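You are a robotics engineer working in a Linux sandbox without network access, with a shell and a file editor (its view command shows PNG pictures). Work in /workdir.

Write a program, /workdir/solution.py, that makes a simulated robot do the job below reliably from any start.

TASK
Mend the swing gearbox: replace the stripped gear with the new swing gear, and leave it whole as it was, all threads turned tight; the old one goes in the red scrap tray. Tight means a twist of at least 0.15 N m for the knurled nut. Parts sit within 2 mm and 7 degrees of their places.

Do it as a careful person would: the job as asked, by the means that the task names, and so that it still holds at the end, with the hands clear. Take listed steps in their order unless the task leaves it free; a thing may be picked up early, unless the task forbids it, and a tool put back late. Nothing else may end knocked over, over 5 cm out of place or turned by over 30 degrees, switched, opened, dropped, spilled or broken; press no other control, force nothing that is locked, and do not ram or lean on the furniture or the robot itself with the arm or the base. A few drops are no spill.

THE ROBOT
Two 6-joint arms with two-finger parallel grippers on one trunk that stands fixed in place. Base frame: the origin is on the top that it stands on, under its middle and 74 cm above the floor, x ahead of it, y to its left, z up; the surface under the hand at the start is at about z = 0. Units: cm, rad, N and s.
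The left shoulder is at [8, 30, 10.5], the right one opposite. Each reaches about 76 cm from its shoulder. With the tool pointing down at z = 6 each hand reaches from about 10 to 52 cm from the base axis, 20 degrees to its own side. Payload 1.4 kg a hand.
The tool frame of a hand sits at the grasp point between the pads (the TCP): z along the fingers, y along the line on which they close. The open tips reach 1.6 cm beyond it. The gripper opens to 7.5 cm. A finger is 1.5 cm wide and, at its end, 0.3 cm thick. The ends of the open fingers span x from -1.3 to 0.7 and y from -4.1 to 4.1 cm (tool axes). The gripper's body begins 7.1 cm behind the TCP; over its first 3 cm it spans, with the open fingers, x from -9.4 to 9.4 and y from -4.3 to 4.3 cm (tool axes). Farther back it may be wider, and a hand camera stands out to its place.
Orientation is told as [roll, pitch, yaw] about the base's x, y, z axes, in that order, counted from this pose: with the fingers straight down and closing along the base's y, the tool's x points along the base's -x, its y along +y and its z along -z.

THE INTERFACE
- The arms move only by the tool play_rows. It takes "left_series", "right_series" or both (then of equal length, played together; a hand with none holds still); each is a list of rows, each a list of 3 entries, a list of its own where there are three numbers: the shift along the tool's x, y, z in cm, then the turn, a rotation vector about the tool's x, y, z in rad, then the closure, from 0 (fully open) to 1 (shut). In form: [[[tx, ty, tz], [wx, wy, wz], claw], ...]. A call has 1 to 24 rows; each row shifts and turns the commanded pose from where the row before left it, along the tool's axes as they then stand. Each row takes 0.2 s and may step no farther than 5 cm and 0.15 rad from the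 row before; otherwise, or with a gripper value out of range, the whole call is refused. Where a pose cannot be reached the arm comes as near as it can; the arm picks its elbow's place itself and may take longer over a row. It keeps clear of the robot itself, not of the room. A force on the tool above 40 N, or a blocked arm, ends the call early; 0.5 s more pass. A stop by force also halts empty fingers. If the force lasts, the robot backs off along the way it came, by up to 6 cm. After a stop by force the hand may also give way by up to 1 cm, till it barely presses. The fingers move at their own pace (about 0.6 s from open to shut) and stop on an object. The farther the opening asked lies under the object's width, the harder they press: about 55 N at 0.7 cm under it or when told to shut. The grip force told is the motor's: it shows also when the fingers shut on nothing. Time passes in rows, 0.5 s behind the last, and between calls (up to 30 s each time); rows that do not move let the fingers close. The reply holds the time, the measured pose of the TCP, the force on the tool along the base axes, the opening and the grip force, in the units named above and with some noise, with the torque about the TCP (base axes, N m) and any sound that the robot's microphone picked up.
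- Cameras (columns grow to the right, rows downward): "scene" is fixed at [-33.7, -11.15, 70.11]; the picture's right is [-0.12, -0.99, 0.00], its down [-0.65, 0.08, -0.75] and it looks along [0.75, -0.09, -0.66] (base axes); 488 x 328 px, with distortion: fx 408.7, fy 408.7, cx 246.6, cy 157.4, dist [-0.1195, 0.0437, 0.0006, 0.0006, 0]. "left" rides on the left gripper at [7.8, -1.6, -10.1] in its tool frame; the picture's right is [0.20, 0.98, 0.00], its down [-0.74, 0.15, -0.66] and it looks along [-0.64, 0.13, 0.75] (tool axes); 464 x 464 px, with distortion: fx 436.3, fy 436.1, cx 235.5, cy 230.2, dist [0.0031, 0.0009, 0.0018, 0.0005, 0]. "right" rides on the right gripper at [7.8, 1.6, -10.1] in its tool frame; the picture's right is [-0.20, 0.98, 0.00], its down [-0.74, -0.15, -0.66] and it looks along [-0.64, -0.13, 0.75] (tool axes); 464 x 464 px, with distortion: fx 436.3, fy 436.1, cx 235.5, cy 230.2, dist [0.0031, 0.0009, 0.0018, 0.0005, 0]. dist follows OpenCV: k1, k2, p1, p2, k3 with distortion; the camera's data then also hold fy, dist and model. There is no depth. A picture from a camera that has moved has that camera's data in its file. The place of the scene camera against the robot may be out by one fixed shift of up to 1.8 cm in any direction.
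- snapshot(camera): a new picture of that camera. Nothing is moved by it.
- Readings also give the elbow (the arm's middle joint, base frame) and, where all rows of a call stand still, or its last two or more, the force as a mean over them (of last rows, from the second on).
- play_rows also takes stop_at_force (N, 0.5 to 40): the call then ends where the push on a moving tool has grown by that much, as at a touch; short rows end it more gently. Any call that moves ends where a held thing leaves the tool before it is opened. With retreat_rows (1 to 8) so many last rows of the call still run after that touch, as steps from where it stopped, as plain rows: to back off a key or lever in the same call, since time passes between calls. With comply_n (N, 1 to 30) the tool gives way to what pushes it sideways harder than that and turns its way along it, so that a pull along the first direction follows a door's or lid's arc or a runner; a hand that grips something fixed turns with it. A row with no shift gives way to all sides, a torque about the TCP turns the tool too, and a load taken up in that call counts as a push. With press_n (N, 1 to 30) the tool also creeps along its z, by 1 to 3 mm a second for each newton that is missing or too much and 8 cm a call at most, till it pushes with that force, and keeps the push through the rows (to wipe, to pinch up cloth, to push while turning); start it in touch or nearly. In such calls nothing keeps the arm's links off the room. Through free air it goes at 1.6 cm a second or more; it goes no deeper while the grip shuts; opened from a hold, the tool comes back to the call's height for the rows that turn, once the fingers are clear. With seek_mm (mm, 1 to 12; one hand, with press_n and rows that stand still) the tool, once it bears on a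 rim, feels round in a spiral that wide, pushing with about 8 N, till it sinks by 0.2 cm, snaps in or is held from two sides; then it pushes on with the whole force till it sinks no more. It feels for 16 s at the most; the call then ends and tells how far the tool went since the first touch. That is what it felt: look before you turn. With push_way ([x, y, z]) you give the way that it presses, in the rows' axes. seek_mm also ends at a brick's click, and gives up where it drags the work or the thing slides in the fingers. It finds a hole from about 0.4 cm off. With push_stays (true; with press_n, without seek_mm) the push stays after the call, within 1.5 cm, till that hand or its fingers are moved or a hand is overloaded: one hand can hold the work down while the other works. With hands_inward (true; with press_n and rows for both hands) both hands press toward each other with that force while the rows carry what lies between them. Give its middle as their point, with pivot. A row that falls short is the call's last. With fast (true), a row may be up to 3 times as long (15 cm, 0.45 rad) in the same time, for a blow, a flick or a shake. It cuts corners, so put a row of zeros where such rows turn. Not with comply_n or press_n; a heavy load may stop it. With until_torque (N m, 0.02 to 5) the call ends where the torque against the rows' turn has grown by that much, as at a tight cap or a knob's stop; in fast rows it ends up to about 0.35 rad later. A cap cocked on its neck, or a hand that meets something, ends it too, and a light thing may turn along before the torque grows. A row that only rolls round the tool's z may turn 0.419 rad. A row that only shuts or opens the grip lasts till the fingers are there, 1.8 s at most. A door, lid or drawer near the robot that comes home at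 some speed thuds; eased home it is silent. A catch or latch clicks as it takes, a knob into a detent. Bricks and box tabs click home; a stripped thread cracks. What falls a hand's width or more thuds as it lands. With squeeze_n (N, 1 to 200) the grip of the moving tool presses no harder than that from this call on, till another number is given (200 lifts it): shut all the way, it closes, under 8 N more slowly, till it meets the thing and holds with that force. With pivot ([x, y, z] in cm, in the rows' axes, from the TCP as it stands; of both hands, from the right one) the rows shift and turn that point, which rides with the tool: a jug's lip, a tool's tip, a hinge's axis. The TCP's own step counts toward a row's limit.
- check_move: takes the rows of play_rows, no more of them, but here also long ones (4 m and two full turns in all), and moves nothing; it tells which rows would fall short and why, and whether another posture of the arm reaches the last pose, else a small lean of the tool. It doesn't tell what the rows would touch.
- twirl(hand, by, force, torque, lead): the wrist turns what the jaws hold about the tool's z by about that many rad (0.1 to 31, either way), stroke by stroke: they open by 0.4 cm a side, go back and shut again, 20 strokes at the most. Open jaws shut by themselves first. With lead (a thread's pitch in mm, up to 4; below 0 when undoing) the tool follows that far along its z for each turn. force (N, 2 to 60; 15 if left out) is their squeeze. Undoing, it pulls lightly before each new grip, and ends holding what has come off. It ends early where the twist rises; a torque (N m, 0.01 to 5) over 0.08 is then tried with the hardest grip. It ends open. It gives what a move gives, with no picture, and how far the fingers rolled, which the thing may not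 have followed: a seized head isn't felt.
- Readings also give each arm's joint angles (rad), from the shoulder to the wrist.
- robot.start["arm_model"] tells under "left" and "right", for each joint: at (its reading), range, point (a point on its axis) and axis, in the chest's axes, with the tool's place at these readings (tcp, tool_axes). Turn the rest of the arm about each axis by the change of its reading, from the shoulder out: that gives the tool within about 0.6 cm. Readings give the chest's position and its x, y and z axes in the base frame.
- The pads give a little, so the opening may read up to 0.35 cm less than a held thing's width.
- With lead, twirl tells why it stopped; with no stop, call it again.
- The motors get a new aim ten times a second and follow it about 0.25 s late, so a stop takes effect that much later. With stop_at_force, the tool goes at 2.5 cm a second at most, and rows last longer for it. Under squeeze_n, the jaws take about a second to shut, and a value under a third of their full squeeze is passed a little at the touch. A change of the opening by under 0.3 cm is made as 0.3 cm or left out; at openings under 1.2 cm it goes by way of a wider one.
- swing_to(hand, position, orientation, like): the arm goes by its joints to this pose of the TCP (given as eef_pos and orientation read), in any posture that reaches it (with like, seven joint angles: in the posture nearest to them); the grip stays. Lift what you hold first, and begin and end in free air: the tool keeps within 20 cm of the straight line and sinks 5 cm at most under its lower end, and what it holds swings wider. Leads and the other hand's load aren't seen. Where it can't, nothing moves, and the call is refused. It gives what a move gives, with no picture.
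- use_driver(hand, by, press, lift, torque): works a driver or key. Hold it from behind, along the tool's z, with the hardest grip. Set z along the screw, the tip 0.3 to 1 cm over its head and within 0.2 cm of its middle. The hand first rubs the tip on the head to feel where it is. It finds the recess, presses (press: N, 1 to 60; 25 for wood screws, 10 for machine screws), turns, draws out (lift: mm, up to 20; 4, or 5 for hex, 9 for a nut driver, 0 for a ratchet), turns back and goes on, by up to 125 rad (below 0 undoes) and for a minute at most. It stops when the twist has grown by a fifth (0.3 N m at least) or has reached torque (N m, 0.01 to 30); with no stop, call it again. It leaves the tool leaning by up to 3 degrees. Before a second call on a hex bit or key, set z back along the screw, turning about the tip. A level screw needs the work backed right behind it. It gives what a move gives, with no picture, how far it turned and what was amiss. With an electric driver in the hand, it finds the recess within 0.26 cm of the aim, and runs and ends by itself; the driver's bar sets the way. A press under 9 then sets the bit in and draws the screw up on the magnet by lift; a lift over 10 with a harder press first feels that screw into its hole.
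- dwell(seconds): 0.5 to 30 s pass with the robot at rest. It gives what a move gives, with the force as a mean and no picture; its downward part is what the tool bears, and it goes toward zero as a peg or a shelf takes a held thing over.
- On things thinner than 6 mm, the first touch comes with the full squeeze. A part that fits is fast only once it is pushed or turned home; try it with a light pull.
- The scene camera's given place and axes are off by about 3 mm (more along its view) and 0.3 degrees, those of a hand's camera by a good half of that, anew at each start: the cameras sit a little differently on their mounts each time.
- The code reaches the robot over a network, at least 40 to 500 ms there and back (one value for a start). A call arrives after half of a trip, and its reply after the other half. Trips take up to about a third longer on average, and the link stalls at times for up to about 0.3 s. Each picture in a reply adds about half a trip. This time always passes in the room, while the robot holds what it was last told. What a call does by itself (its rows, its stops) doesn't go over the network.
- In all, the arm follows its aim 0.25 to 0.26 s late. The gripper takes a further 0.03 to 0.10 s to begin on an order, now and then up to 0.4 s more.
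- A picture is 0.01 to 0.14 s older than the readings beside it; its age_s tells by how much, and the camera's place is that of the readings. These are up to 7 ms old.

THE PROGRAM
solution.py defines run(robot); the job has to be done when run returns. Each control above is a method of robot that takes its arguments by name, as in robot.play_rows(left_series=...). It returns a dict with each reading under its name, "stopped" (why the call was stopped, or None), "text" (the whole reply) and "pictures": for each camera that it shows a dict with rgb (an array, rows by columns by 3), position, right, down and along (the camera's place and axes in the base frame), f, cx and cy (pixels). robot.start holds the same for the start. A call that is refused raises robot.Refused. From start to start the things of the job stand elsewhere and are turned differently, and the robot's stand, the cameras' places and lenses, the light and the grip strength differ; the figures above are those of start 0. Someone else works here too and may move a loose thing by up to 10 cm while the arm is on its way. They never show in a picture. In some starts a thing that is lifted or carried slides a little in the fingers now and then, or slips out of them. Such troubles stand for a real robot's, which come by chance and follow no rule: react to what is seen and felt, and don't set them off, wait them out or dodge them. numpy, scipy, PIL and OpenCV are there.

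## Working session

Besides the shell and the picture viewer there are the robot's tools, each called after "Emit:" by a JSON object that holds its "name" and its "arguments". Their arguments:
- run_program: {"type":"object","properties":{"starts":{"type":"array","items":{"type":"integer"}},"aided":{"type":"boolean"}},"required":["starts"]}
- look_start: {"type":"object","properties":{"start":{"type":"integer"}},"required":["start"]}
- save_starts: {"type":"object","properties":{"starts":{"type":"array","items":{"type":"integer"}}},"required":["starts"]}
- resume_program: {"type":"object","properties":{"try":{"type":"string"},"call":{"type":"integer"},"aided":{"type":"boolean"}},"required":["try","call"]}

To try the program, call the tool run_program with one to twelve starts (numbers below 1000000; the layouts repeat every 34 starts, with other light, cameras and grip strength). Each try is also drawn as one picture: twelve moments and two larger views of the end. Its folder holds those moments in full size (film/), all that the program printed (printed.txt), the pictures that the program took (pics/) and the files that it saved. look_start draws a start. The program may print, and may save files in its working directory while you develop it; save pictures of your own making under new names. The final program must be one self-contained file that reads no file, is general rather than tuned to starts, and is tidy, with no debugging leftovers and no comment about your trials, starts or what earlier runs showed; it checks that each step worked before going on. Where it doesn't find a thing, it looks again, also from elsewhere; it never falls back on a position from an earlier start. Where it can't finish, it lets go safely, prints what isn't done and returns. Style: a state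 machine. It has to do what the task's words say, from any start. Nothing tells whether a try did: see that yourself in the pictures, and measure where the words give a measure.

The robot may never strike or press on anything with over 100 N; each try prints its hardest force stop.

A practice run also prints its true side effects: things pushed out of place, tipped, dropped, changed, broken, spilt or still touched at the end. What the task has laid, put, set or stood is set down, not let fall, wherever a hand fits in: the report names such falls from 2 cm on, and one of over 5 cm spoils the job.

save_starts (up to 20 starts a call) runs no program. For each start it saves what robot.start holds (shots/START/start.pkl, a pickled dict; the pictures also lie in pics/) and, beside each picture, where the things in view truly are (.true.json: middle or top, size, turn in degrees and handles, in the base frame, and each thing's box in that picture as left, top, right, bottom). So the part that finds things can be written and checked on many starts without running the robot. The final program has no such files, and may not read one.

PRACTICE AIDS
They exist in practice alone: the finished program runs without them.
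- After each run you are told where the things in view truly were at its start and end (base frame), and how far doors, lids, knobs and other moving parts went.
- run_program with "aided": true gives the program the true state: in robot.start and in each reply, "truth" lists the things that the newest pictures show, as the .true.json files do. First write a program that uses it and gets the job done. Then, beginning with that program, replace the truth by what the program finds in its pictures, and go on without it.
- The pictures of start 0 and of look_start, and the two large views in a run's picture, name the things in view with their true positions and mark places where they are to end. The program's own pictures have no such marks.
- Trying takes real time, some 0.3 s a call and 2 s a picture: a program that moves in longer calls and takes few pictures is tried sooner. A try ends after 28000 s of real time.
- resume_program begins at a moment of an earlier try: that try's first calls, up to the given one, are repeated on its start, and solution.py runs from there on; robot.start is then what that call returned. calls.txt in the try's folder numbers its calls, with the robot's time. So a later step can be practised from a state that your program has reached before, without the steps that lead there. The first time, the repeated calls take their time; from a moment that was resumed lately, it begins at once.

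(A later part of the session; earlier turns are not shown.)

```bash
cd /workdir && cat dev/parts.py dev/bench.py
```

```text
from arm import *

# ---------------------------------------------------------------- the parts

SEAT, LOOSE, HAND, SCRAP = "in its place", "on the table", "in the hand", "in the scrap tray"
PITCH = 0.08   # of the studs' thread


@dataclass(eq=False)
class Part:
    """A part of the gearbox. Its pose is in the gearbox's frame, the room's or the tool's, as it is at."""

    name: str
    shape: Shape
    seat: np.ndarray        # its pose in the mended gearbox
    top: float
    radius: float           # of the discs that make its footprint
    hang: float             # the TCP's height over its bottom when it is held
    width: float            # what the grip then reads
    opening: float
    squeeze: float
    gates: tuple            # heights of its bottom at which it is lined up on the way in
    rest: float             # the height at which it comes to rest when put in
    pin: float              # the height at which it stops when it misses its pin or studs
    discs: tuple = (0.0,)   # x of those discs
    teeth: tuple = ()       # the height, number and radius of its teeth
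    keyed: bool = False     # it goes back turned as it was
    fin: bool = False       # it is held by a fin along its x
    threaded: bool = False
    at: str = SEAT
    pose: np.ndarray = None
    sure: bool = True       # its pose in the gearbox is known well enough to find the gearbox by

    def __post_init__(self):
        self.pose = self.seat

    def outline(self):
        """The shape with its teeth as a plain rim."""
        if not self.teeth:
            return self.shape
        height, _, radius = self.teeth
        shape = Shape(self.shape).ring(0, 0, height, radius + 0.02, 36)
        return shape.ring(0, 0, height - 0.6, radius + 0.05, 24, 0, NEAR)

    def fit(self, picture, base, offset, doubt, tries):
        """Fits the part, expected at base @ offset, with the doubt in base's axes. Returns its pose and share."""
        pose, share = picture.fit_near(self.outline().placed(offset), base, doubt, tries, (7, 5, 3, 2))
        if not self.teeth:
            return pose @ offset, share
        fine, results = Shape(self.shape).teeth(*self.teeth), []
        for start in (pose, base):
            for phase in np.arange(-2, 2) * np.pi / 2 / self.teeth[1]:
                turned = offset @ spin(phase)
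                fitted, share = picture.fit(fine.placed(turned), start, base, doubt, (4, 3, 2, 2))
                results.append((fitted @ turned, share))
        return max(results, key=lambda result: result[1])

    def holds(self):
        """The tool's poses, in the part's frame, at which it can be gripped, each with what it costs."""
        for lean in (0.0, 0.12, -0.12, 0.24, -0.24, 0.34, 0.44, 0.52, 0.6):
            for turn in (0, np.pi) if self.fin else np.arange(24) * np.pi / 12:
                place = shift(1.5) @ spin(turn) @ shift(-0.3) if self.fin else spin(turn)
                yield place @ frame(self.hang * UP, rot((0, -lean, 0)) @ DOWN), 12 * abs(lean)


def make_nut(name, x):
    return Part(name, nut_shape(), shift(x, 0, 6.3), top=1.4, radius=1.2, hang=2.15, width=2.15, opening=3.1,
                squeeze=25, gates=(7.6,), rest=6.75, pin=7.19, threaded=True)


def make_gear(name, radius):
    return Part(name, gear_shape(), shift(1.6, 0, 3), top=2.2, radius=2.3, hang=2.45, width=1.3, opening=2.3,
                squeeze=35, gates=(5.9, 4.9), rest=3.0, pin=4.57, teeth=(0.6, 44, radius))


def make_wheel():
    return Part("worm wheel", wheel_shape(), shift(-1.4, 0, 3), top=5.2, radius=1.8, hang=5.2, width=1.2, opening=2.7,
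                squeeze=40, gates=(5.8, 4.9), rest=3.0, pin=4.57, teeth=(1.6, 34, 1.68), keyed=True)


def make_cover():
    return Part("cover", cover_shape(), shift(0, 0, 5.4), top=2.1, radius=3.2, hang=2.62, width=0.32, opening=2.0,
                squeeze=45, gates=(8.6, 7.5), rest=5.4, pin=7.19, discs=(-3.5, 0.0, 3.5), keyed=True, fin=True)
from parts import *

# ---------------------------------------------------------------- what is known of the work

GOOD = 0.55   # the share of a thing's edges that makes a sighting
BEARINGS = np.radians([50, 25, 0, 75, -25]), np.radians([-12, 12, 37, 62, 87, -37])


class Bench:
    """Where the gearbox, its parts and the trays are, and the looks that keep this up to date."""

    def __init__(self, robot):
        self.robot = robot
        self.arms = [Arm(robot, side, robot.start) for side in ("left", "right")]
        self.arm = None
        self.box, self.box_share = None, GOOD
        self.trays, self.tray_merits = {}, {RED: 0.3, BLUE: 0.25}
        self.plan = Plan()
        self.nuts = [make_nut("first nut", 5.6), make_nut("second nut", -5.6)]
        self.cover, self.wheel = make_cover(), make_wheel()
        self.old_gear, self.new_gear = make_gear("stripped gear", 2.175), make_gear("new gear", 2.19)
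        self.new_gear.at, self.new_gear.pose = LOOSE, None
        self.parts = self.nuts + [self.cover, self.wheel, self.old_gear, self.new_gear]
        # How the held part lies in the hand, the doubt along the fingers, and its best sighting so far.
        self.grip, self.grip_play, self.grip_share = None, 0.0, 0.0

    @property
    def held(self):
        return next((part for part in self.parts if part.at == HAND), None)

    def where(self, part):
        """The part's pose in the room."""
        return {SEAT: self.box, HAND: self.arm.pose}.get(part.at, np.eye(4)) @ part.pose

    def box_shape(self, without=None):
        """The gearbox as it now stands, in its own frame."""
        shapes = [stand_shape(), case_shape() if self.cover.at == SEAT else open_case_shape()]
        for part in self.parts:
            if part.at == SEAT and part is not without:
                shapes.append(part.shape.placed(part.pose, edges=part.sure and part in (self.cover, self.wheel)))
        return Shape(*shapes)

    def bodies(self, without=None):
        """The bodies of the gearbox and of the loose parts, in the room."""
        shapes = [part.shape.placed(part.pose) for part in self.parts
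                  if part.at == LOOSE and part.pose is not None and part is not without]
        return Shape(self.box_shape(without).placed(self.box), *shapes).bodies

    def room(self, tool, width, without):
        """How far the hand at this pose keeps from the robot's columns and all other bodies, if above the table."""
        fixed = Shape().drum(0, 0, 0, 60, 6)
        for arm in self.arms:
            if arm is not self.arm:
                fixed.drum(*arm.chain.foot, 0, 40, 7)
        points = apply(tool, hand_points(width))
        return clearance(points, fixed.bodies + self.bodies(without)) if points[:, 2].min() > 0.1 else -1.0

    # The gearbox

    def find_box(self, picture):
        """Searches a picture for the gearbox. Returns its pose in the camera's frame and its share."""
        feet = np.array([arm.chain.foot for arm in self.arms])
        places = Plan.CELLS[np.linalg.norm(Plan.CELLS[:, None, :2] - feet, axis=2).min(axis=1) < 48]
        places = places[picture.shows(places + 4 * UP) & (places[:, 0] > 3)]
        best, shape, doubt = (None, 0.0), self.box_shape(), [2, 2, 2, 0.05, 0.05, 0.15]
        if len(places):
            for pose in picture.scan(shape, places, [spin(turn) for turn in np.arange(36) * np.pi / 18], 1.0):
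                expected = inv(picture.pose) @ pose
                seen, share = picture.fit_near(shape, expected, 0.4 * np.array(doubt), 3, (14, 12, 9, 6, 4, 3))
                seen, share = picture.fit(Shape(shape, slot_shape()), seen, expected, doubt, (5, 3, 2, 2))
                share *= min(1.0, len(picture.in_view(shape, seen)[0]) / 160)
                best = max(best, (seen, share), key=lambda result: result[1])
        dbg_log('find_box %.2f' % best[1], None if best[0] is None else (picture.pose @ best[0])[:3, 3])
        return best

    def adopt_box(self, picture, seen):
        """Takes a sighting of the gearbox, and learns the arm's errors from it."""
        change = gap(self.box, picture.pose @ seen)
        moved = not self.arm.errors.any() or norm(change[:2]) > 1.0 or abs(change[5]) > 0.1
        self.arm.learn_errors(seen, moved)
        picture.pose = self.arm.pose @ self.arm.mount
        self.box = picture.pose @ seen
        dbg_box(self, picture, seen, change, moved)

    def sight_box(self, picture, search):
        """Refits the gearbox where it should be; with search, also wherever else in the picture."""
        shape, expected, doubt = self.box_shape(), inv(picture.pose) @ self.box, np.array([0.3] * 3 + [0.012] * 3)
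        fine, count = Shape(shape, slot_shape()), len(picture.in_view(shape, expected)[0])
        seen, share = expected, 0.0
        if count >= (70 if search else 120):
            for tries, reaches in ((1, (7, 5, 3)), (8, (14, 9, 6, 4, 3))):
                if share < 0.65:
                    seen, _ = picture.fit_near(shape, expected, doubt * (1.5 if tries > 1 else 1), tries, reaches)
                    seen, share = picture.fit(fine, seen, expected, doubt, (3, 2, 2))
        elif search:   # little of it shows, so the readings have most of the say
            if count < 15:
                return True
            seen, share = picture.fit(fine, expected, expected, [0.2, 0.2, 0.06, 0.003, 0.003, 0.004], (7, 5, 3, 2))
        dbg_note(picture, box=share, count=count)
        if share < GOOD and search:
            seen, share = self.find_box(picture)
        if share >= GOOD:
            self.adopt_box(picture, seen)
        return share >= GOOD

    def view_box(self, rolls=(0.0,)):
        """Looks at the whole gearbox from above; where it is gone, from all round the arm's foot."""
        for roll in rolls:
            view = self.arm.viewpoint(apply(self.box, (0, 2.8, 3)), self.carry_height() + 2, roll, -0.1)
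            if view is not None:
                self.arm.travel(view, self.carry_height())
                if not self.sight_box(self.look(), True) and not any(
                        self.sight_box(picture, True) for picture in self.sweep(np.concatenate(BEARINGS))):
                    raise Trouble("the gearbox is not to be seen")

    # The parts

    def note_grip(self, part, pose, play=0.12):
        part.at, part.pose = HAND, pose
        self.grip, self.grip_play, self.grip_share = pose, play, 0.0

    def sight_held(self, picture, part):
        """Finds how the part lies in the fingers; it may have slid."""
        def fit():
            return part.fit(picture, tool, self.grip, [0.12, 0.08, self.grip_play, 0.01, 0.015, 0.02], 3)

        tool = inv(self.arm.mount)
        seen, share = fit()
        if share < max(0.55, self.grip_share - 0.12):
            slid, slid_share = part.fit(picture, tool, self.grip, [0.4, 0.1, 0.5, 0.03, 0.2, 0.05], 24)
            if slid_share > share + 0.12:
                dbg_log('SLID %.2f %.2f' % (share, slid_share), gap(self.grip, self.arm.mount @ slid))
                self.note_grip(part, self.arm.mount @ slid)
                seen, share = fit()
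        dbg_part(self, picture, part, seen, share, self.arm.mount @ seen)
        self.grip_share = max(self.grip_share, share)
        if share < 0.35:
            raise Trouble(f"the {part.name} is not seen in the hand")
        part.pose = self.arm.mount @ seen
        picture.screens += part.shape.placed(seen).bodies

    def feel_held(self, part, error):
        """A touch has shown the held part to be this much lower than seen: it is farther from the camera."""
        sight = part.pose[:3, 3] + part.top / 2 * part.pose[:3, 2] - self.arm.mount[:3, 3]
        self.note_grip(part, shift(*sight * error / -(self.arm.pose[2, :3] @ sight)) @ part.pose, 0.01)

    def sight_seated(self, picture, part, play):
        """Measures how a part sits on its pin or studs, within this play in height."""
        expected, screens = inv(picture.pose) @ self.where(part), picture.screens
        if part.teeth:
            picture.screens = screens + self.box_shape(part).placed(inv(picture.pose) @ self.box).bodies
        aside = 0.1 if part.fin else 0.03
        doubt = [aside, aside, play, 0.006, 0.006, 0.02]
        seen, share = part.fit(picture, expected, np.eye(4), doubt, 3 if play < 0.4 else 10)
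        picture.screens = screens
        found = inv(self.box) @ picture.pose @ seen
        dbg_part(self, picture, part, seen, share, found)
        if share >= 0.4:
            part.pose = upright(found) if part.fin else shift(z=found[2, 3] - part.pose[2, 3]) @ part.pose
        return share >= 0.4

    def sight_loose(self, picture, part, around=0.0):
        """Refits a part that stands on the table; with around, searches that far from where it was."""
        def fit(pose):
            doubt = [0.3, 0.3, 0.08 if part.threaded else 0.3, 0.012, 0.012, 0.05 if part.fin else 0.02]
            seen, share = part.fit(picture, inv(picture.pose) @ pose, np.eye(4), doubt, 6)
            share *= min(1.0, len(picture.in_view(part.outline(), seen)[0]) / 45)
            return seen, 0.0 if self.taken(picture.pose @ seen, part) else share

        seen, share = fit(part.pose)
        step = 0.4 if part.fin else 0.25
        places = grid(part.pose[:3, 3], around, step)
        places = places[picture.shows(places + part.top / 2 * UP)]
        if share < GOOD and len(places) > 1:
            turns = [spin(turn) for turn in np.arange(48) * np.pi / 24] if part.fin else [spin(heading(part.pose))]
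            fits = [fit(pose) for pose in picture.scan(part.outline(), places, turns, step, 5)]
            seen, share = max([(seen, share)] + fits, key=lambda result: result[1])
        dbg_part(self, picture, part, seen, share, picture.pose @ seen)
        found = share >= (0.45 if norm(gap(part.pose, picture.pose @ seen)[:3]) < 0.5 else GOOD)
        if found:
            part.pose = upright(picture.pose @ seen)
        return found

    def taken(self, pose, part):
        """Whether the gearbox or another part is known to be at this pose."""
        others = [self.where(other) for other in self.parts if other is not part and other.pose is not None]
        return self.beside_box(pose[:3, 3]) == 0 or any(norm(gap(other, pose)[:3]) < 1.2 for other in others)

    def beside_box(self, places):
        """The level distance of the nearest of these places from the gearbox's base plate."""
        beyond = abs(apply(inv(self.box), places)[..., :2] - (0, 2.8)) - (8.5, 7.5)
        return np.linalg.norm(np.maximum(beyond, 0), axis=-1).min()

    def view_loose(self, part):
        """Looks for a loose part where it was, then all round that place."""
        middle = part.pose[:3, 3]
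        around = [np.zeros(3)] + [apply(spin(self.arm.chain.bearing(middle) + turn), (8, 0, 0))
                                  for turn in np.arange(6) * np.pi / 3 + np.pi]
        for offset in around:
            view = self.arm.viewpoint(middle + offset, self.carry_height())
            if view is not None:
                self.arm.travel(view, self.carry_height())
                picture = self.look()
                self.sight_box(picture, False)
                if self.sight_loose(picture, part, 16):
                    return
        raise Trouble(f"the {part.name} is not to be seen")

    # The table

    def note_trays(self, picture):
        plan = Plan().draw(picture, 1.0)
        for colour, least in self.tray_merits.items():
            place, merit = plan.tray(colour)
            if merit > least and min(arm.chain.range(place) for arm in self.arms) < 64:
                self.trays[colour], self.tray_merits[colour] = place, merit
                dbg_log('tray', colour, place, '%.2f' % merit)

    def view_tray(self, colour):
        """Brings a tray under the hand's camera and returns its middle."""
        for _ in range(5):
            place = self.trays[colour]
            self.tray_merits[colour] = 0.25
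            self.arm.travel(self.arm.viewpoint(place, self.carry_height(), 0, -0.18), self.carry_height())
            self.note_trays(self.look())
            if self.tray_merits[colour] == 0.25:
                for picture in self.sweep(np.concatenate(BEARINGS)):
                    self.note_trays(picture)
            elif norm(self.trays[colour] - place) < 3.5:
                return self.trays[colour]
        raise Trouble("a tray is not to be seen")

    def spots(self, part):
        """Poses on bare table, clear of all else, where the part can stand; the handiest first."""
        cells = Plan.CELLS
        ranges = np.linalg.norm(cells[:, :2] - self.arm.chain.foot, axis=1)
        keep = (ranges > 18) & (ranges < 40) & (self.plan.distances([OTHER], 5).ravel() > 9)
        keep &= (np.linalg.norm(cells, axis=1) > 23) & (cells[:, 0] > 12)
        cells, costs = cells[keep], (np.linalg.norm(cells - self.box[:3, 3], axis=1) + 0.4 * abs(ranges - 25))[keep]
        for cell in cells[np.argsort(costs)]:
            for roll in (0.0, 0.6, -0.6):
                turn = self.arm.chain.bearing(cell) + roll - heading(inv(part.pose) @ frame(axes=DOWN))
                if self.bare(shift(*cell) @ spin(turn), part):
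                    yield shift(*cell) @ spin(turn)

    def bare(self, pose, part, spare=0.0):
        """Whether the table is bare under and around the part at this pose."""
        discs, around = apply(pose, np.outer(part.discs, (1, 0, 0))), part.radius + spare
        if (self.plan.at(self.plan.bare, discs) < around + 2).any():
            return False
        others = [(apply(other.pose, (x, 0, 0)), other.radius) for other in self.parts for x in other.discs
                  if other.at == LOOSE and other.pose is not None]
        gaps = [np.linalg.norm(discs - place, axis=1).min() - radius for place, radius in others]
        return self.beside_box(discs) > around + 3 and min(gaps, default=np.inf) > around + 4

    # Looking

    def carry_height(self):
        """The TCP's height at which the hand and what it holds pass over the gearbox."""
        return 10.0 + (self.held.hang if self.held else 2.0)

    def look(self):
        """A picture from the working hand. It keeps the held part and the table's plan up to date."""
        picture = self.arm.look()
        if self.held:
            self.sight_held(picture, self.held)
        if self.arm.errors.any():
            self.plan.draw(picture, 0.0, [planes @ picture.pose for planes in self.bodies()])
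        return picture

    def sweep(self, bearings):
        for bearing in bearings:
            self.arm.travel(self.arm.lookout(bearing), self.carry_height())
            yield self.look()
```

```bash
cd /workdir && cat dev/job.py
```

```text
from bench import *

# ---------------------------------------------------------------- the job

# Where a part is tried that does not go in, in the tool's x and y.
TAPS = 0.14 * np.array([(0, 0), (0, 0), (1, 0), (-1, 0), (0, 1), (0, -1), (1.2, 1), (-1.2, -1), (-1.2, 1), (1.2, -1),
                        (2.2, 0), (-2.2, 0)])
BESIDE = (0.0, 0.4)   # where a nut surely meets the top of its stud


class Job(Bench):
    """A state machine. Each state is a method that returns the next state."""

    def __init__(self, robot):
        super().__init__(robot)
        first, second = self.nuts
        self.steps = [(first, LOOSE), (second, LOOSE), (self.cover, LOOSE), (self.wheel, LOOSE),
                      (self.old_gear, SCRAP), (self.new_gear, SEAT), (self.wheel, SEAT), (self.cover, SEAT),
                      (second, SEAT), (first, SEAT)]
        self.failures = 0

    @property
    def part(self):
        return self.steps[0][0]

    def run(self):
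        state, last_resorts = self.survey, {self.give_up: self.withdraw, self.withdraw: None}
        while state:
            dbg_state(self, state)
            try:
                state = state()
            except (Trouble, self.robot.Refused) as trouble:
                print(f"{state.__name__}: {trouble}")
                dbg_log('TROUBLE', trouble)
                self.failures += 1
                state = last_resorts.get(state, self.recover if self.failures < 8 else self.give_up)

    # Helpers

    def sight(self, part):
        """Looks, and finds again what the hand is about to take or to fill."""
        picture = self.look()
        found = self.sight_box(picture, part.at != LOOSE)
        if part.at == LOOSE:
            found = self.sight_loose(picture, part)
        elif part.at == SEAT and part.threaded and found:
            found = self.sight_seated(picture, part, 0.25)
        if not found:
            raise Trouble(f"the {part.name if part.at != HAND else 'gearbox'} is not where it was")

    def line_up(self, part, goal, within):
        """Brings the hand to a pose that follows what the camera shows."""
        for _ in range(4):
            self.arm.settle(goal(), 0.7 * within)
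            before = goal()
            self.sight(part)
            if norm(goal()[:3, 3] - before[:3, 3]) > 1.0:
                raise Trouble("the work has moved")
            miss = self.arm.pose[:3, 3] - goal()[:3, 3]
            dbg_log('line_up', miss, np.degrees(gap(self.arm.pose, goal())[3:]))
            if norm(miss * (1, 1, 0.5)) < within:
                return

    def best(self, choices, width, part, rise):
        """Of (cost, tool poses, choice), the cheapest choice whose poses have room and lie in reach."""
        fitting = []
        for cost, tools, choice in sorted(choices, key=lambda entry: entry[0]):
            if len(fitting) < 6 and all(self.arm.reaches(tool, rise) for tool in tools):
                room = min(self.room(tool, width, part) for tool in tools)
                if room > 0.05:
                    fitting.append((cost - 2 * min(room, 0.5), choice))
        return min(fitting, key=lambda entry: entry[0])[1] if fitting else None

    def awkward(self, tool, at_box):
        """What a tool pose costs: for its roll, and at the gearbox for facing away from it."""
        toward = apply(self.box, (-1, 2, 0))[:2] - tool[:2, 3]
        return 0.5 * self.arm.stance(tool)[0] ** 2 + at_box * 0.1 * float(tool[:2, 0] @ toward)

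    def stroke_ends(self, nut):
        """The least and the greatest roll at which the hand can hold the nut on its stud."""
        place = apply(self.box, nut.seat[:3, 3] + nut.hang * UP)
        rolls = np.arange(-2.1, 2.11, 0.05)
        free = "".join("x" if self.arm.reaches(self.arm.facing(place, roll), 0.9) else " " for roll in rolls)
        longest = max(free.split(), key=len, default="")
        if len(longest) < 20:
            raise Trouble(f"the {nut.name} is out of reach")
        return rolls[free.index(longest) + 1], rolls[free.index(longest) + len(longest) - 2]

    def on_nut(self, nut, roll):
        return self.arm.facing(self.where(nut)[:3, 3] + nut.hang * UP, roll)

    def roll_to(self, nut, roll, step, lead=0.0, **options):
        """Rolls the hand about the nut's stud."""
        angle = roll - self.arm.stance(self.arm.true(self.arm.command))[0]
        return self.arm.turn(self.where(nut)[:3, 3], angle, step, lead * angle / (2 * np.pi), **options)

    def regrip(self, nut, roll):
        """Lets the nut go, swings the hand back above it, measures how high it now is and comes down round it."""
        self.arm.open(nut.opening)
        self.arm.rise(1.6)
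        self.roll_to(nut, roll, 0.36)
        self.arm.sync()
        self.sight(nut)
        self.arm.settle(shift(z=1.2) @ self.on_nut(nut, roll), 0.25, 3)
        self.arm.settle(self.on_nut(nut, roll), 0.1, 5)

    def squeeze(self, part, force):
        self.arm.shut(force)
        if not 0.5 * part.width < self.arm.width < part.width + 0.35:
            raise Trouble(f"the fingers have not closed on the {part.name}")

    def let_go(self, part, at):
        """Opens the fingers and draws them up clear of the part."""
        pose = self.where(part)
        part.at, part.pose, part.sure = at, upright(pose), False
        if at == LOOSE:
            part.pose[2, 3] = np.clip(pose[2, 3], -0.25, 0.1)
        if at == SEAT:
            part.pose = shift(z=(inv(self.box) @ pose)[2, 3] - part.seat[2, 3]) @ part.seat
        self.arm.open(part.opening)
        self.arm.rise(part.top + 2.4 - part.hang)

    def set_down(self, part):
        """Stands the held part on bare table."""
        for spot in self.spots(part):
            tool = spot @ inv(part.pose)
            if self.arm.reaches(tool, 4) and self.room(tool, part.opening, part) > 1.5:
                break
        else:
            raise Trouble(f"there is no room for the {part.name}")
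        dbg_log('spot', spot[:3, 3], np.degrees(self.arm.stance(tool)))
        self.arm.travel(shift(z=3.5) @ tool, self.carry_height())
        self.sight_box(self.look(), False)
        if not self.bare(spot, part, -1.0):
            raise Trouble(f"the place for the {part.name} is no longer bare")
        self.arm.settle(shift(z=1.0) @ spot @ inv(part.pose), 0.15)
        if not self.arm.lower(shift(z=-1.0) @ spot @ inv(part.pose)) or self.where(part)[2, 3] > 0.6:
            raise Trouble(f"the {part.name} has not met the table")
        self.let_go(part, LOOSE)

    def twist(self, nut, angle, torque):
        """One stroke with the hardest grip. True if a twist of that much has ended it."""
        high = self.stroke_ends(nut)[1]
        self.squeeze(nut, 60)
        stopped = self.roll_to(nut, high - angle, 0.13, PITCH, until_torque=torque)
        dbg_log('twist', torque, stopped, 'turned %.2f' % (high - self.arm.stance(self.arm.pose)[0]))
        self.regrip(nut, high)
        return "torque" in (stopped or "")

    # States

    def survey(self):
        """Draws both hands in and looks round for the gearbox and the trays."""
        def study(picture):
            self.note_trays(picture)
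            if self.box_share < 0.7:
                seen, share = self.find_box(picture)
                if share > self.box_share:
                    self.box, self.box_share = picture.pose @ seen, share
            return self.box is not None and len(self.trays) == 2

        for arm in self.arms:
            arm.travel(arm.lookout(-0.2))
        found = study(Picture(self.robot.snapshot(camera="scene")["pictures"]["scene"]))
        for bearings in BEARINGS:
            for self.arm in self.arms:
                if not found:
                    found = any(study(picture) for picture in self.sweep(bearings))
                    self.arm.travel(self.arm.lookout(-0.2))
        if not found:
            raise Trouble("the gearbox or a tray is not to be seen")
        self.box = shift(*self.box[:2, 3]) @ spin(heading(self.box))
        self.arm = min(self.arms, key=lambda arm: max(arm.chain.range(self.box[:3, 3]) + 22,
                                                      *map(arm.chain.range, self.trays.values())))
        return self.calibrate

    def calibrate(self):
        """Learns the working arm's errors on the gearbox, then maps the table with it."""
        self.view_box((0.0, 0.9, -0.9))
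        inward = self.arm.chain.bearing(self.box[:3, 3]) * (-1 if self.arm.side == "left" else 1)
        for picture in self.sweep(np.clip(inward + np.radians([60, 40, 20, 0, -20, -40, -60]), -0.6, 1.5)):
            self.sight_box(picture, False)
            self.note_trays(picture)
        dbg_plan(self)
        return self.approach

    def next_step(self):
        self.steps.pop(0)
        self.failures = 0
        return self.approach if self.steps else self.inspect

    def approach(self):
        """Finds the step's part."""
        part = self.part
        if part.at == LOOSE:
            self.arm.open(FULL_OPEN)
            if part.pose is None:
                part.pose = shift(*self.view_tray(BLUE) + 0.4 * UP)
            self.view_loose(part)
        return self.grasp

    def grasp(self):
        """Brings the open fingers round the part, by sight."""
        part = self.part
        lift = max(part.gates) - part.seat[2, 3]
        if part.threaded and part.at == SEAT:
            roll = self.stroke_ends(part)[self.steps[0][1] == SEAT]
            hold = inv(self.where(part)) @ self.on_nut(part, roll)
        else:
            choices = []
            for hold, cost in part.holds():
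                tools = [self.where(part) @ hold] + [self.box @ part.seat @ hold] * (part.keyed and part.at == LOOSE)
                choices.append((cost + sum(self.awkward(tool, part.at == SEAT) for tool in tools), tools, hold))
            hold = self.best(choices, part.opening, part, max(lift, 2.5))
            if hold is None:
                raise Trouble(f"the {part.name} is out of reach")

        def goal(height):
            return shift(z=height) @ self.where(part) @ hold

        hover = part.top + 2.3 - part.hang
        self.arm.open(part.opening)
        height = self.carry_height() if part.at == SEAT else goal(hover)[2, 3] + 2
        self.arm.travel(self.arm.above(goal(0), height), self.carry_height())
        self.sight(part)
        self.arm.travel(goal(hover))
        self.line_up(part, lambda: goal(hover), 0.15)
        if self.arm.lower(goal(0.1), 0.6):
            raise Trouble(f"the fingers have met the {part.name}")
        self.line_up(part, lambda: goal(0), 0.09)
        if part.threaded and part.at == SEAT:
            return self.screw if self.steps[0][1] == SEAT else self.unscrew
        self.squeeze(part, part.squeeze)
        return self.lift

    def unscrew(self):
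        """Turns the nut back, stroke by stroke, till it follows a light pull."""
        nut = self.part
        low, high = self.stroke_ends(nut)
        for stroke in range(int(75 / (high - low))):
            fast = nut.pose[2, 3] > nut.seat[2, 3] + 0.06
            self.squeeze(nut, nut.squeeze if fast else 60)
            self.roll_to(nut, high, 0.28 if fast else 0.13, PITCH)
            if nut.pose[2, 3] > nut.rest - 0.15 or stroke * (high - low) > 36:
                rise = self.arm.rise(0.7)
                dbg_log('pull %.2f' % rise)
                if rise > 0.2:
                    nut.pose = shift(z=rise) @ nut.pose
                    return self.lift
                self.arm.rise(0.0)
            self.regrip(nut, low)
        raise Trouble(f"the {nut.name} does not come off")

    def lift(self):
        """Draws the part straight up."""
        part = self.part
        start = self.where(part)
        way = max(part.gates) - part.pose[2, 3] + 0.2 if part.at == SEAT else 2.0
        self.note_grip(part, inv(self.arm.pose) @ start)
        if self.arm.rise(way, 0.5) < way - 2.5 * self.arm.slack:
            raise Trouble(f"the {part.name} does not come free")
        return self.deliver

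    def deliver(self):
        """Sees how the part lies in the hand, and where it has to go."""
        self.look()
        return {LOOSE: self.put_aside, SCRAP: self.scrap, SEAT: self.insert}[self.steps[0][1]]

    def put_aside(self):
        """Stands the part on the table and sees that it stays there."""
        part = self.part
        self.set_down(part)
        if not self.sight_loose(self.look(), part, 4):
            raise Trouble(f"the {part.name} does not stand where it was put")
        return self.next_step if self.steps[0][1] == LOOSE else self.approach

    def scrap(self):
        """Sets the stripped gear down in the red tray."""
        part = self.part
        middle = self.view_tray(RED)
        inward = apply(spin(self.arm.chain.bearing(middle)), (-1, 0, 0))
        place = middle + inward * np.clip(self.arm.chain.range(middle) - 50, 0, 1.5)
        tool = self.arm.reachable(place + (part.hang + 4.4) * UP)
        self.arm.travel(tool, self.carry_height())
        picture = self.look()
        seen = picture.colours(grid(middle + 0.4 * UP, 3.5, 0.5))
        if (seen == WOOD).sum() > 0.1 * (seen == RED).sum() or not (seen == RED).any():
            raise Trouble("the red tray is not under the hand")
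        self.arm.move(shift(z=-2.2) @ tool)
        if not self.arm.lower(shift(z=-5.5) @ tool):
            raise Trouble("the stripped gear has not met the tray's floor")
        self.let_go(part, SCRAP)
        self.arm.open(FULL_OPEN)
        seen = self.look().colours(grid(part.pose[:3, 3] * (1, 1, 0) + UP, 4.0, 0.5))
        dbg_log('scrap', np.bincount(seen, minlength=5))
        if (seen == RED).sum() < 30 or np.isin(seen, (WOOD, OTHER)).sum() < 20:
            part.at = LOOSE
            raise Trouble("the stripped gear is not seen in the red tray")
        return self.next_step

    def insert(self):
        """Lines the part up over its pin or stud and feels it down."""
        part = self.part
        choices = []
        for turn in [0.0] if part.keyed else np.arange(24) * np.pi / 12:
            tool = self.box @ part.seat @ spin(turn) @ inv(part.pose)
            cramped = part.threaded and self.arm.stance(tool)[0] < 0.2
            choices.append((self.awkward(tool, True) + 5 * cramped, [tool], turn))
        turn = self.best(choices, part.opening, part, max(part.gates) - part.seat[2, 3])
        if turn is None:
            self.set_down(part)
            raise Trouble(f"the {part.name} has to be gripped anew")

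        def goal(height):
            tool = self.box @ shift(z=height - part.seat[2, 3]) @ part.seat @ spin(turn) @ inv(part.pose)
            return tool @ shift(*aside)

        def height():
            return (inv(self.box) @ self.where(part))[2, 3]

        aside, gates = TAPS[0], part.gates
        if part.fin:
            self.view_box()
        self.arm.travel(self.arm.above(goal(gates[0]), self.carry_height()), self.carry_height())
        self.sight(part)
        self.arm.travel(goal(gates[0] + 0.4))
        for aside in [BESIDE] * part.threaded + list(TAPS):
            for gate in gates:
                if gate != gates[0] and self.arm.lower(goal(gate)):
                    break
                self.line_up(part, lambda: goal(gate), 0.15 if aside is BESIDE else 0.05)
            self.arm.lower(goal(part.rest - 0.6))
            if part.rest + 0.35 < height() < part.pin - 0.35:
                self.arm.wiggle(self.where(part)[:3, 3])
                self.arm.lower(goal(part.rest - 0.6))
            dbg_log('proud %.2f' % (height() - part.rest), aside, (inv(self.box) @ self.where(part))[:3, 3])
            if aside is not BESIDE and height() < part.rest + (0.2 if part.threaded else 0.35):
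                break
            if aside is BESIDE or abs(height() - part.pin) < 0.3:
                self.feel_held(part, np.clip(height() - part.pin, -0.4, 0.4))
            gates = part.gates[-1:] if height() < min(part.gates) else part.gates
            self.arm.rise(gates[0] - height())
        else:
            raise Trouble(f"the {part.name} does not go in")
        if part.threaded:
            part.at, part.pose = SEAT, shift(z=part.rest - part.seat[2, 3]) @ part.seat
            self.roll_to(part, self.stroke_ends(part)[0], 0.13)
            self.regrip(part, self.stroke_ends(part)[1])
            return self.screw
        self.let_go(part, SEAT)
        return self.check_seat

    def check_seat(self):
        """Sees that the part lies right down in its place."""
        part = self.part
        part.pose = part.seat
        self.view_box()
        picture = self.look()
        if not (self.sight_box(picture, True) and self.sight_seated(picture, part, 0.6)):
            raise Trouble(f"the {part.name} is not seen in its place")
        if part.pose[2, 3] > part.seat[2, 3] + 0.18:
            raise Trouble(f"the {part.name} stands proud")
        part.pose, part.sure = shift(z=part.seat[2, 3] - part.pose[2, 3]) @ part.pose, True
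        return self.next_step

    def screw(self):
        """Runs the nut down its stud with a light grip."""
        nut = self.part
        low, high = self.stroke_ends(nut)
        for _ in range(int(60 / (high - low))):
            if nut.pose[2, 3] < nut.seat[2, 3] + 0.15:
                return self.tighten
            self.squeeze(nut, 20)
            if nut.pose[2, 3] > nut.rest - 0.1:
                self.arm.rise(-0.4)
            self.roll_to(nut, low, 0.28, PITCH)
            self.regrip(nut, high)
        raise Trouble(f"the {nut.name} does not run down")

    def tighten(self):
        """Turns the nut till the twist stops the hand, gives it a firm last turn, and tries that it holds."""
        nut = self.part
        low, high = self.stroke_ends(nut)
        for _ in range(int(24 / (high - low))):
            if self.twist(nut, high - low, 0.25):
                self.twist(nut, 0.7, 0.7)
                if self.twist(nut, 0.7, 0.25) and nut.pose[2, 3] < nut.seat[2, 3] + 0.15:
                    self.arm.rise(2.0)
                    return self.next_step
        raise Trouble(f"the {nut.name} does not come tight")

    def inspect(self):
        """Looks the mended gearbox over."""
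        self.arm.open(FULL_OPEN)
        self.view_box()
        picture = self.look()
        self.sight_box(picture, True)
        for part in self.nuts + [self.cover]:
            if self.sight_seated(picture, part, 0.1) and part.pose[2, 3] > part.seat[2, 3] + 0.2:
                print(f"The {part.name} does not look right down in its place.")
        return self.withdraw

    def recover(self):
        """Gets the hand clear after a step has failed, and takes that step up again."""
        if self.box is None or self.arm is None or len(self.trays) < 2:
            return self.survey
        if not self.arm.errors.any():
            return self.calibrate
        if not self.steps:
            return self.withdraw
        part = self.held
        if part and self.arm.width < 0.5 * part.width:
            self.arm.open(FULL_OPEN)
            dbg_lost(self)
            part.at, part.pose = LOOSE, shift(*self.where(part)[:2, 3])
        if not self.held:
            self.arm.open(self.part.opening)
        self.arm.escape(min(self.carry_height(), self.arm.pose[2, 3] + 3.5))
        self.view_box()
        return self.deliver if self.held else self.approach

    def give_up(self):
        """Sets down what the hand still holds."""
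        if self.held:
            self.set_down(self.held)
        return self.withdraw

    def withdraw(self):
        """Tells how the job stands, lets go of anything where it is borne, and draws the hand clear."""
        for part, goal in self.steps:
            print(f"Not done: the {part.name} is yet to be put {goal}" + " and turned tight" * (part.threaded and goal == SEAT))
        if not self.steps:
            print("The gearbox is mended.")
        if self.arm and self.box is not None:
            if self.held:
                self.arm.lower(shift(z=-1.0 - self.where(self.held)[2, 3]) @ self.arm.pose)
                self.let_go(self.held, LOOSE)
            self.arm.open(max(self.arm.width, 3.1))
            parks = [self.arm.lookout(inward) for inward in (-0.6, -0.3, 0.0, 0.3)]
            self.arm.travel(max(parks, key=lambda pose: self.beside_box(pose[:3, 3])), self.carry_height())
        return None


def run(robot):
    Job(robot).run()
```

```bash
cd /workdir && cat dev/dbg.py dev/exph.py dev/build.py dev/show.py dev/sum.py dev/hand.py dev/ed.py dev/tool.py dev/main.py; ls runs | tail -20; ls runs/031_start104
```

```text
import pickle,numpy as np,builtins,cv2,os
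from geo import *
np.set_printoptions(precision=2,suppress=True,linewidth=220)
LOG=[];N=[0];F=[None];JOB=[None];STATES=[]
def dbg_log(*a):
    if F[0] is None: F[0]=open('log.txt','w')
    print(*a,file=F[0],flush=True)
def dbg(a,n,opt):
    N[0]+=1;r=a.reply
    extra=[l for l in r['text'].split('\n') if not l.startswith(('left_','right_','chest','time','left joints','right joints'))]
    dbg_log(f"    .{N[0]} {a.side[0]}{n} {opt or ''} t={r['time']} p={a.told[:3,3]} s={np.round(np.degrees(a.stance(a.told)))} e={a.told[:3,3]-a.command[:3,3]} F={np.round(r[a.side+'_force'])} Mz={r[a.side+'_moment'][2]} w={a.width} g={r[a.side+'_grasp_force']}",r['stopped'] or '',*extra)
def dbg_pic(a,data,p):
    N[0]+=1;p.n=N[0];ok,png=cv2.imencode('.png',data['rgb'])
    p.rec=dict(data={k:v for k,v in data.items() if k!='rgb'},png=png,T=a.told.copy(),w=a.width,h=a.side,mount=a.mount.copy(),pose=p.pose.copy(),n=N[0],errors=a.errors.copy(),fits=[],state=STATES[-1][1] if STATES else '');LOG.append(p.rec)
def dbg_sync(a,now,asked):
    if abs(asked-now).max()>0.012: dbg_log('sync',(1000*(asked-now)).round())
def dbg_note(p,**k): p.__dict__.update(k)
def dbg_box(b,p,seen,change,moved):
    p.rec['fits'].append(('box',seen,[(q.name,q.at,q.pose) for q in b.parts]));p.rec['pose']=p.pose.copy()
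    dbg_log(f"  #{p.n} box {getattr(p,'box',0):.2f}/{getattr(p,'count',0)} d={change[:3]} {np.degrees(change[3:]).round(1)} z={b.box[2,3]:.2f} tilt={np.degrees(tilt(b.box)):.1f}",'MOVED' if moved else '')
def dbg_part(b,p,part,seen,share,pose):
    if seen is not None: p.rec['fits'].append((part.name,seen,share))
    dbg_log(f"  #{p.n} {part.name} {part.at.split()[-1]} {share:.2f}",*([] if pose is None else [pose[:3,3],np.degrees(pose[:2,2]).round(1),'%.0f'%np.degrees(heading(pose))]))
def dbg_state(j,state):
    JOB[0]=j;name=state.__name__+(' '+j.part.name if j.steps else '')
    dbg_log(f"== {name} (call {N[0]}, t={j.arm.reply['time'] if j.arm else 0})")
    snap=dict(parts=[(p.at,p.pose) for p in j.parts],steps=len(j.steps),side=j.arm and j.arm.side,arms=[{k:getattr(a,k) for k in('errors','spread','command','claw','mount','told_mount','mount_share','chain')} for a in j.arms],
              rest={k:v for k,v in j.__dict__.items() if k not in('robot','arms','arm','nuts','cover','wheel','old_gear','new_gear','parts','steps')})
    STATES.append((N[0],name,pickle.dumps(snap)))
def dbg_lost(j):
    dbg_log('LOST');j.arm.look();j.robot.snapshot(camera='scene');N[0]+=1
def dbg_plan(j):
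    pal=np.array([[0,0,0],[90,140,190],[0,0,255],[255,0,0],[200,200,200]],np.uint8);cv2.imwrite('plan.png',cv2.resize(pal[j.plan.colours][::-1,::-1],None,fx=4,fy=4,interpolation=0))
def save(): pickle.dump(LOG,open('log.pkl','wb'));pickle.dump(STATES,open('states.pkl','wb'))
for k,v in list(globals().items()):
    if k.startswith('dbg'): setattr(builtins,k,v)
def restore(robot,run,call=None,name=None,nth=0):
    """a Job as it was at the last state begun at or before dbg call number `call`"""
    import job,glob
    d=glob.glob(f'/workdir/runs/{run}*')[0];S=pickle.load(open(d+'/states.pkl','rb'))
    n,nm,blob=[s for s in S if s[0]<=call][-1] if name is None else [s for s in S if s[1]==name and (call is None or s[0]==call)][nth]
    snap=pickle.loads(blob);now=robot.start
    robot_start=pickle.load(open('/workdir/shots/0/start.pkl','rb'))
    class R: start=robot_start
    j=job.Job(R);j.robot=robot;j.__dict__.update(snap['rest'])
    for p,(at,pose) in zip(j.parts,snap['parts']): p.at,p.pose=at,pose
    j.steps=j.steps[len(j.steps)-snap['steps']:]
    for a,s in zip(j.arms,snap['arms']):
        a.__dict__.update(s);a.robot=robot
        if now is not None: a.read(now)
        if a.side==snap['side']: j.arm=a
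    N[0]=n
    return j,getattr(j,nm.split()[0])

def go(j,state):
    """runs the state machine from a state on"""
    survey=j.survey
    def first(): del j.survey;return state
    j.survey=first
    try: j.run()
    finally: save()
from job import *
def truth(robot,j,tag,name='knurled nut',near=None):
    a=j.arm;txt=a.reply['text'];mz=a.reply[a.side+'_moment'][2]
    r=robot.snapshot(camera=a.side);T=r['truth']
    at=j.where(j.part)[:3,3] if near is None else near
    c=[t for t in T if t['name']=='swing gear case'];n=sorted([t for t in T if t['name']==name],key=lambda t:norm(np.array(t['centre'])-at))
    yaw=(n[0]['yaw']-c[0]['yaw']+180)%360-180 if n and c else None
    print(tag,'| roll %.2f cmd %.2f'%(a.stance(a.told)[0],a.stance(a.command)[0]),'Mz',mz,'yaw',yaw,n and n[0]['centre'],c and c[0]['yaw'],'|',' '.join(l for l in txt.split('\n') if not l.startswith(('left','right','chest','time')))[:150])
"""python3 dev/build.py [dev]  -> solution.py (clean single file, or with 'dev' the same file with its logging hooks)"""
import ast,sys,re
dev=len(sys.argv)>1 and sys.argv[1]=='dev'
out=[]
for m in 'geo vis models arm parts bench job'.split():
    src=open(f'/workdir/dev/{m}.py').read();lines=src.split('\n');drop=set()
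    for n in ast.walk(ast.parse(src)):
        if isinstance(n,ast.ImportFrom) and n.names[0].name=='*': drop|=set(range(n.lineno-1,n.end_lineno))
        if not dev and isinstance(n,ast.Expr) and isinstance(n.value,ast.Call) and getattr(n.value.func,'id','').startswith('dbg'): drop|=set(range(n.lineno-1,n.end_lineno))
    out.append('\n'.join(l for i,l in enumerate(lines) if i not in drop).strip('\n'))
text='\n\n\n'.join(out)+'\n'
if dev:
    text=open('/workdir/dev/main.py').read()
else:
    assert 'dbg' not in text
    for i,l in enumerate(text.split('\n')):
        if len(l)>120: print('long',i+1,len(l),l.strip()[:60])
compile(text,'solution.py','exec')
open('/workdir/solution.py','w').write(text);print(len(text.split('\n')),'lines')
"""python3 dev/show.py run_folder n1 n2 ... [-k scale] [-o] : logged pictures with their fits"""
import sys,pickle,glob
sys.path.insert(0,'/workdir/dev');sys.path.insert(0,'/workdir')
import dbg
from parts import *
from tool import overlay
from mont import mont
def recs(run): return {r['n']:r for r in pickle.load(open(glob.glob(f'/workdir/runs/{run}*/log.pkl')[0],'rb'))}
def pic(r):
    raw=cv2.imdecode(r['png'],1);p=Picture({**r['data'],'rgb':raw});p.raw=raw;p.pose=r['pose']
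    p.screens=[b@r['mount'] for b in finger_bodies(r['w'])];return p
SH={'nut':nut_shape,'cover':cover_shape,'wheel':lambda:make_wheel().outline(),'gear':lambda:make_gear('',2.18).outline()}
if __name__=='__main__':
    a=sys.argv[1:];k=1;plain='-p' in a
    if plain: a.remove('-p')
    if '-k' in a: i=a.index('-k');k=int(a[i+1]);del a[i:i+2]
    R=recs(a[0]);ims=[]
    for n in a[1:]:
        r=R[min(R,key=lambda m:abs(m-int(n)))];p=pic(r);items=[]
        for f in ([] if plain else r['fits']):
            if f[0]=='box':
                shut=any(q[0]=='cover' and q[1]==SEAT for q in f[2])
                items.append((Shape(stand_shape(),case_shape() if shut else open_case_shape()),f[1]))
            else: items.append((SH[f[0].split()[-1]](),f[1]))
        im=overlay(p,items,k);cv2.putText(im,f"{r['n']} {r['state']}",(3,14),0,0.45,(0,255,255),1);ims.append(im)
    mont(ims,out='/workdir/tmp/a.png',cols=3 if k==1 else 2)
"""python3 dev/sum.py NNN : one line of states a run, troubles and odd stops"""
import sys,glob,re
for d in sorted(glob.glob(f'/workdir/runs/{sys.argv[1]}*')):
    try: L=open(d+'/log.txt').read().split('\n')
    except Exception: print(d,'no log');continue
    st=[l for l in L if l.startswith('==')]
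    print('##',d.split('/')[-1],st[-1][3:]);cur=''
    for l in L:
        if l.startswith('=='): cur=l[3:]
        if l.startswith(('TROUBLE','LOST','SLID')) or 'MOVED' in l and 'calibrate' not in cur: print('   ',cur,'|',l.strip()[:170])
        elif l.startswith('    .') and re.search(r'g=\S+ +\S',l) and 'until_torque' not in l: print('   ',cur,'|',l.split()[0],re.sub(r'.*g=\S+ +','',l)[:170])
"""in-hand fits of each carry"""
import sys,glob,re,numpy as np
for d in sorted(glob.glob(f'/workdir/runs/{sys.argv[1]}*')):
    print('##',d.split('/')[-1]);cur=[];name=None
    def flush():
        if cur:
            a=np.array(cur);j=np.flatnonzero(abs(np.diff(a[:,2:5],axis=0)).max(axis=1)>0.09) if len(a)>1 else []
            print('  %-14s n=%2d #%d share %.2f-%.2f'%(name,len(a),a[0,0],a[:,1].min(),a[:,1].max()),a[0,2:],'->',a[-1,2:],'jumps',[int(a[k+1,0]) for k in j])
        cur.clear()
    for l in open(d+'/log.txt'):
        if l.startswith('== lift'): flush()
        m=re.match(r'\s+#(\d+) (.*) hand (\S+) \[(.*?)\] \[(.*?)\]',l)
        if m: name=m[2];cur.append([int(m[1]),float(m[3])]+[float(x) for x in (m[4]+' '+m[5]).split()])
    flush()
def sub(path,old,new,count=1):
    p='/workdir/dev/'+path;s=open(p).read()
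    assert s.count(old)>=1,('missing',old[:60])
    assert count!=1 or s.count(old)==1,('many',old[:60])
    open(p,'w').write(s.replace(old,new))
def between(path,start,end,new):
    p='/workdir/dev/'+path;s=open(p).read()
    assert s.count(start)==1,('start',s.count(start),start);i=s.index(start);j=s.index(end,i+1) if end else len(s)
    open(p,'w').write(s[:i]+new+s[j:])
import pickle,glob,json,os
from vis import *
np.set_printoptions(precision=3,suppress=True,linewidth=170)
def snaps(run): return [r for r in pickle.load(open(glob.glob(f'/workdir/runs/{run:03d}_*/log.pkl')[0],'rb')) if 'T' in r]
def finger_bodies(w):
    out=[]
    for s in(1,-1):
        for secs in ([(1.55,-0.7,0.5,0.2),(1.0,-1.1,0.75,0.4),(0,-1.85,0.8,0.55),(-2,-3.1,0.9,0.85)],[(-2,-3.1,0.9,0.85),(-4.5,-4.5,0.9,1.7),(-7.5,-5.5,0.9,2.9)]):
            out.append(hull([(x,s*(w/2+t),z) for z,a,b,th in secs for x in(a,b) for t in(0,th)]))
    out.append(hull([(x,y,z) for x in(-5,2.3) for y in(-6,6) for z in(-7,-9)]))
    return out
def load(r):
    p=Picture(r['pictures'][r['h']]);p.raw=r['pictures'][r['h']]['rgb'];p.mount=inv(r['T'])@p.told
    p.screens=[b@p.mount for b in finger_bodies(r['w'])];return p
def overlay(p,items,k=2,box=None):
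    im=cv2.resize(p.raw[...,::-1].copy(),None,fx=k,fy=k,interpolation=cv2.INTER_CUBIC)
    for shape,T in items:
        P,W,S,_=p.in_view(shape,T)
        if not len(P): continue
        px,n,_=p.normals(apply(T,P),W@T[:3,:3].T);o,c=p.offsets(px,n,S,3)
        for u,oo,cc in zip(px,o,c):
            col=(0,255,0) if abs(oo)<0.8 and cc>0.3 else (0,0,255)
            cv2.circle(im,tuple(np.round(((u+0.5)*k-0.5)*8).astype(int)),8,col,-1,cv2.LINE_AA,3)
    return im if box is None else im[box[1]*k:box[3]*k,box[0]*k:box[2]*k]
def rect(p,T,z,x0=-8,x1=8,y0=-4,y1=4,k=50,gamma=1):
    X,Y=np.meshgrid(np.arange(x0,x1,1/k),-np.arange(-y1,-y0,1/k))
    uv=p.pixels(apply(T,np.stack([X,Y,X*0+z],-1))).astype(np.float32)
    im=cv2.remap((255*(p.raw[...,::-1]/255.)**gamma).astype(np.uint8),uv[...,0],uv[...,1],cv2.INTER_CUBIC)
    for i in range(y1-y0): im[i*k,::4]=(0,255,255) if i==y1 else (0,160,0)
    for i in range(x1-x0): im[::4,i*k]=(0,255,255) if i==-x0 else (0,160,0)
    return im
def bundle(make,par,free,views,reaches=(5,3,2,2),sig=0.3,doubt=[1,1,1,.1,.1,.1]):
    """views: list of [picture,pose,(key)]; make(par,key)->Shape"""
    par=dict(par);p0=dict(par)
    for reach in reaches:
        keys={v[2] for v in views}
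        base={k:make(par,k) for k in keys};pert={k:[make({**par,f:par[f]+1e-3},k) for f in free] for k in keys}
        H=np.eye(len(free))/sig**2;g=-np.array([par[f]-p0[f] for f in free])/sig**2;back=[]
        for v in views:
            p,T,key=v[:3];E=v[3] if len(v)>3 else T;T,sh=p.fit(base[key],T,E,doubt,(reach,reach));v[1]=T
            P,W,S,keep=p.in_view(base[key],T);px,n,_=p.normals(apply(T,P),W@T[:3,:3].T);o,c=p.offsets(px,n,S,reach)
            eye=inv(T)[:3,3]
            def d(Q): return ((p.pixels(Q)-px)*n).sum(1)
            A=np.stack([d(apply(T@nudge(1e-4*a),P))/1e-4 for a in np.eye(6)],1)
            def pts(m):
                Q=m.seen_from(eye)[0];return Q[keep] if len(Q)==len(keep) else P
            B=np.stack([d(apply(T,pts(m)))/1e-3 for m in pert[key]],1)
            w=0.3*c/(1+(o/(reach/2.5))**2)**2
            AA=np.linalg.inv(A.T@(A*w[:,None])+np.diag(1/np.array(doubt)**2));AB=A.T@(B*w[:,None])
            H+=B.T@(B*w[:,None])-AB.T@AA@AB;g+=B.T@(w*o)-AB.T@AA@(A.T@(w*o)-gap(E,T)/np.array(doubt)**2);back.append((AA,AB,sh))
        dx=np.linalg.solve(H,g)
        for f,x in zip(free,dx): par[f]+=x
        for v,(AA,AB,_) in zip(views,back): v[1]=v[1]@nudge(-AA@AB@dx)
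    sd=np.sqrt(np.diag(np.linalg.inv(H)))
    print(', '.join(f'{f}={par[f]:.3f}'+(f'(+-{s:.2f})' if s>0.02 else '') for f,s in zip(free,sd)));print('share',np.array([b[2] for b in back]))
    return par
import sys;sys.path.insert(0,'/workdir/dev')
import dbg,job
def run(robot):
    try: job.run(robot)
    finally: dbg.save()
025_start80
025_start83
025_start86
026_start100
027_start83
028_start83
029_start83
031_start103
031_start104
031_start106
031_start107
031_start108
031_start109
031_start110
031_start112
031_start113
031_start115
031_start116
031_start118
032_start104
calls.txt
film
film.png
log.pkl
log.txt
pics
plan.png
printed.txt
solution.py
states.pkl
```

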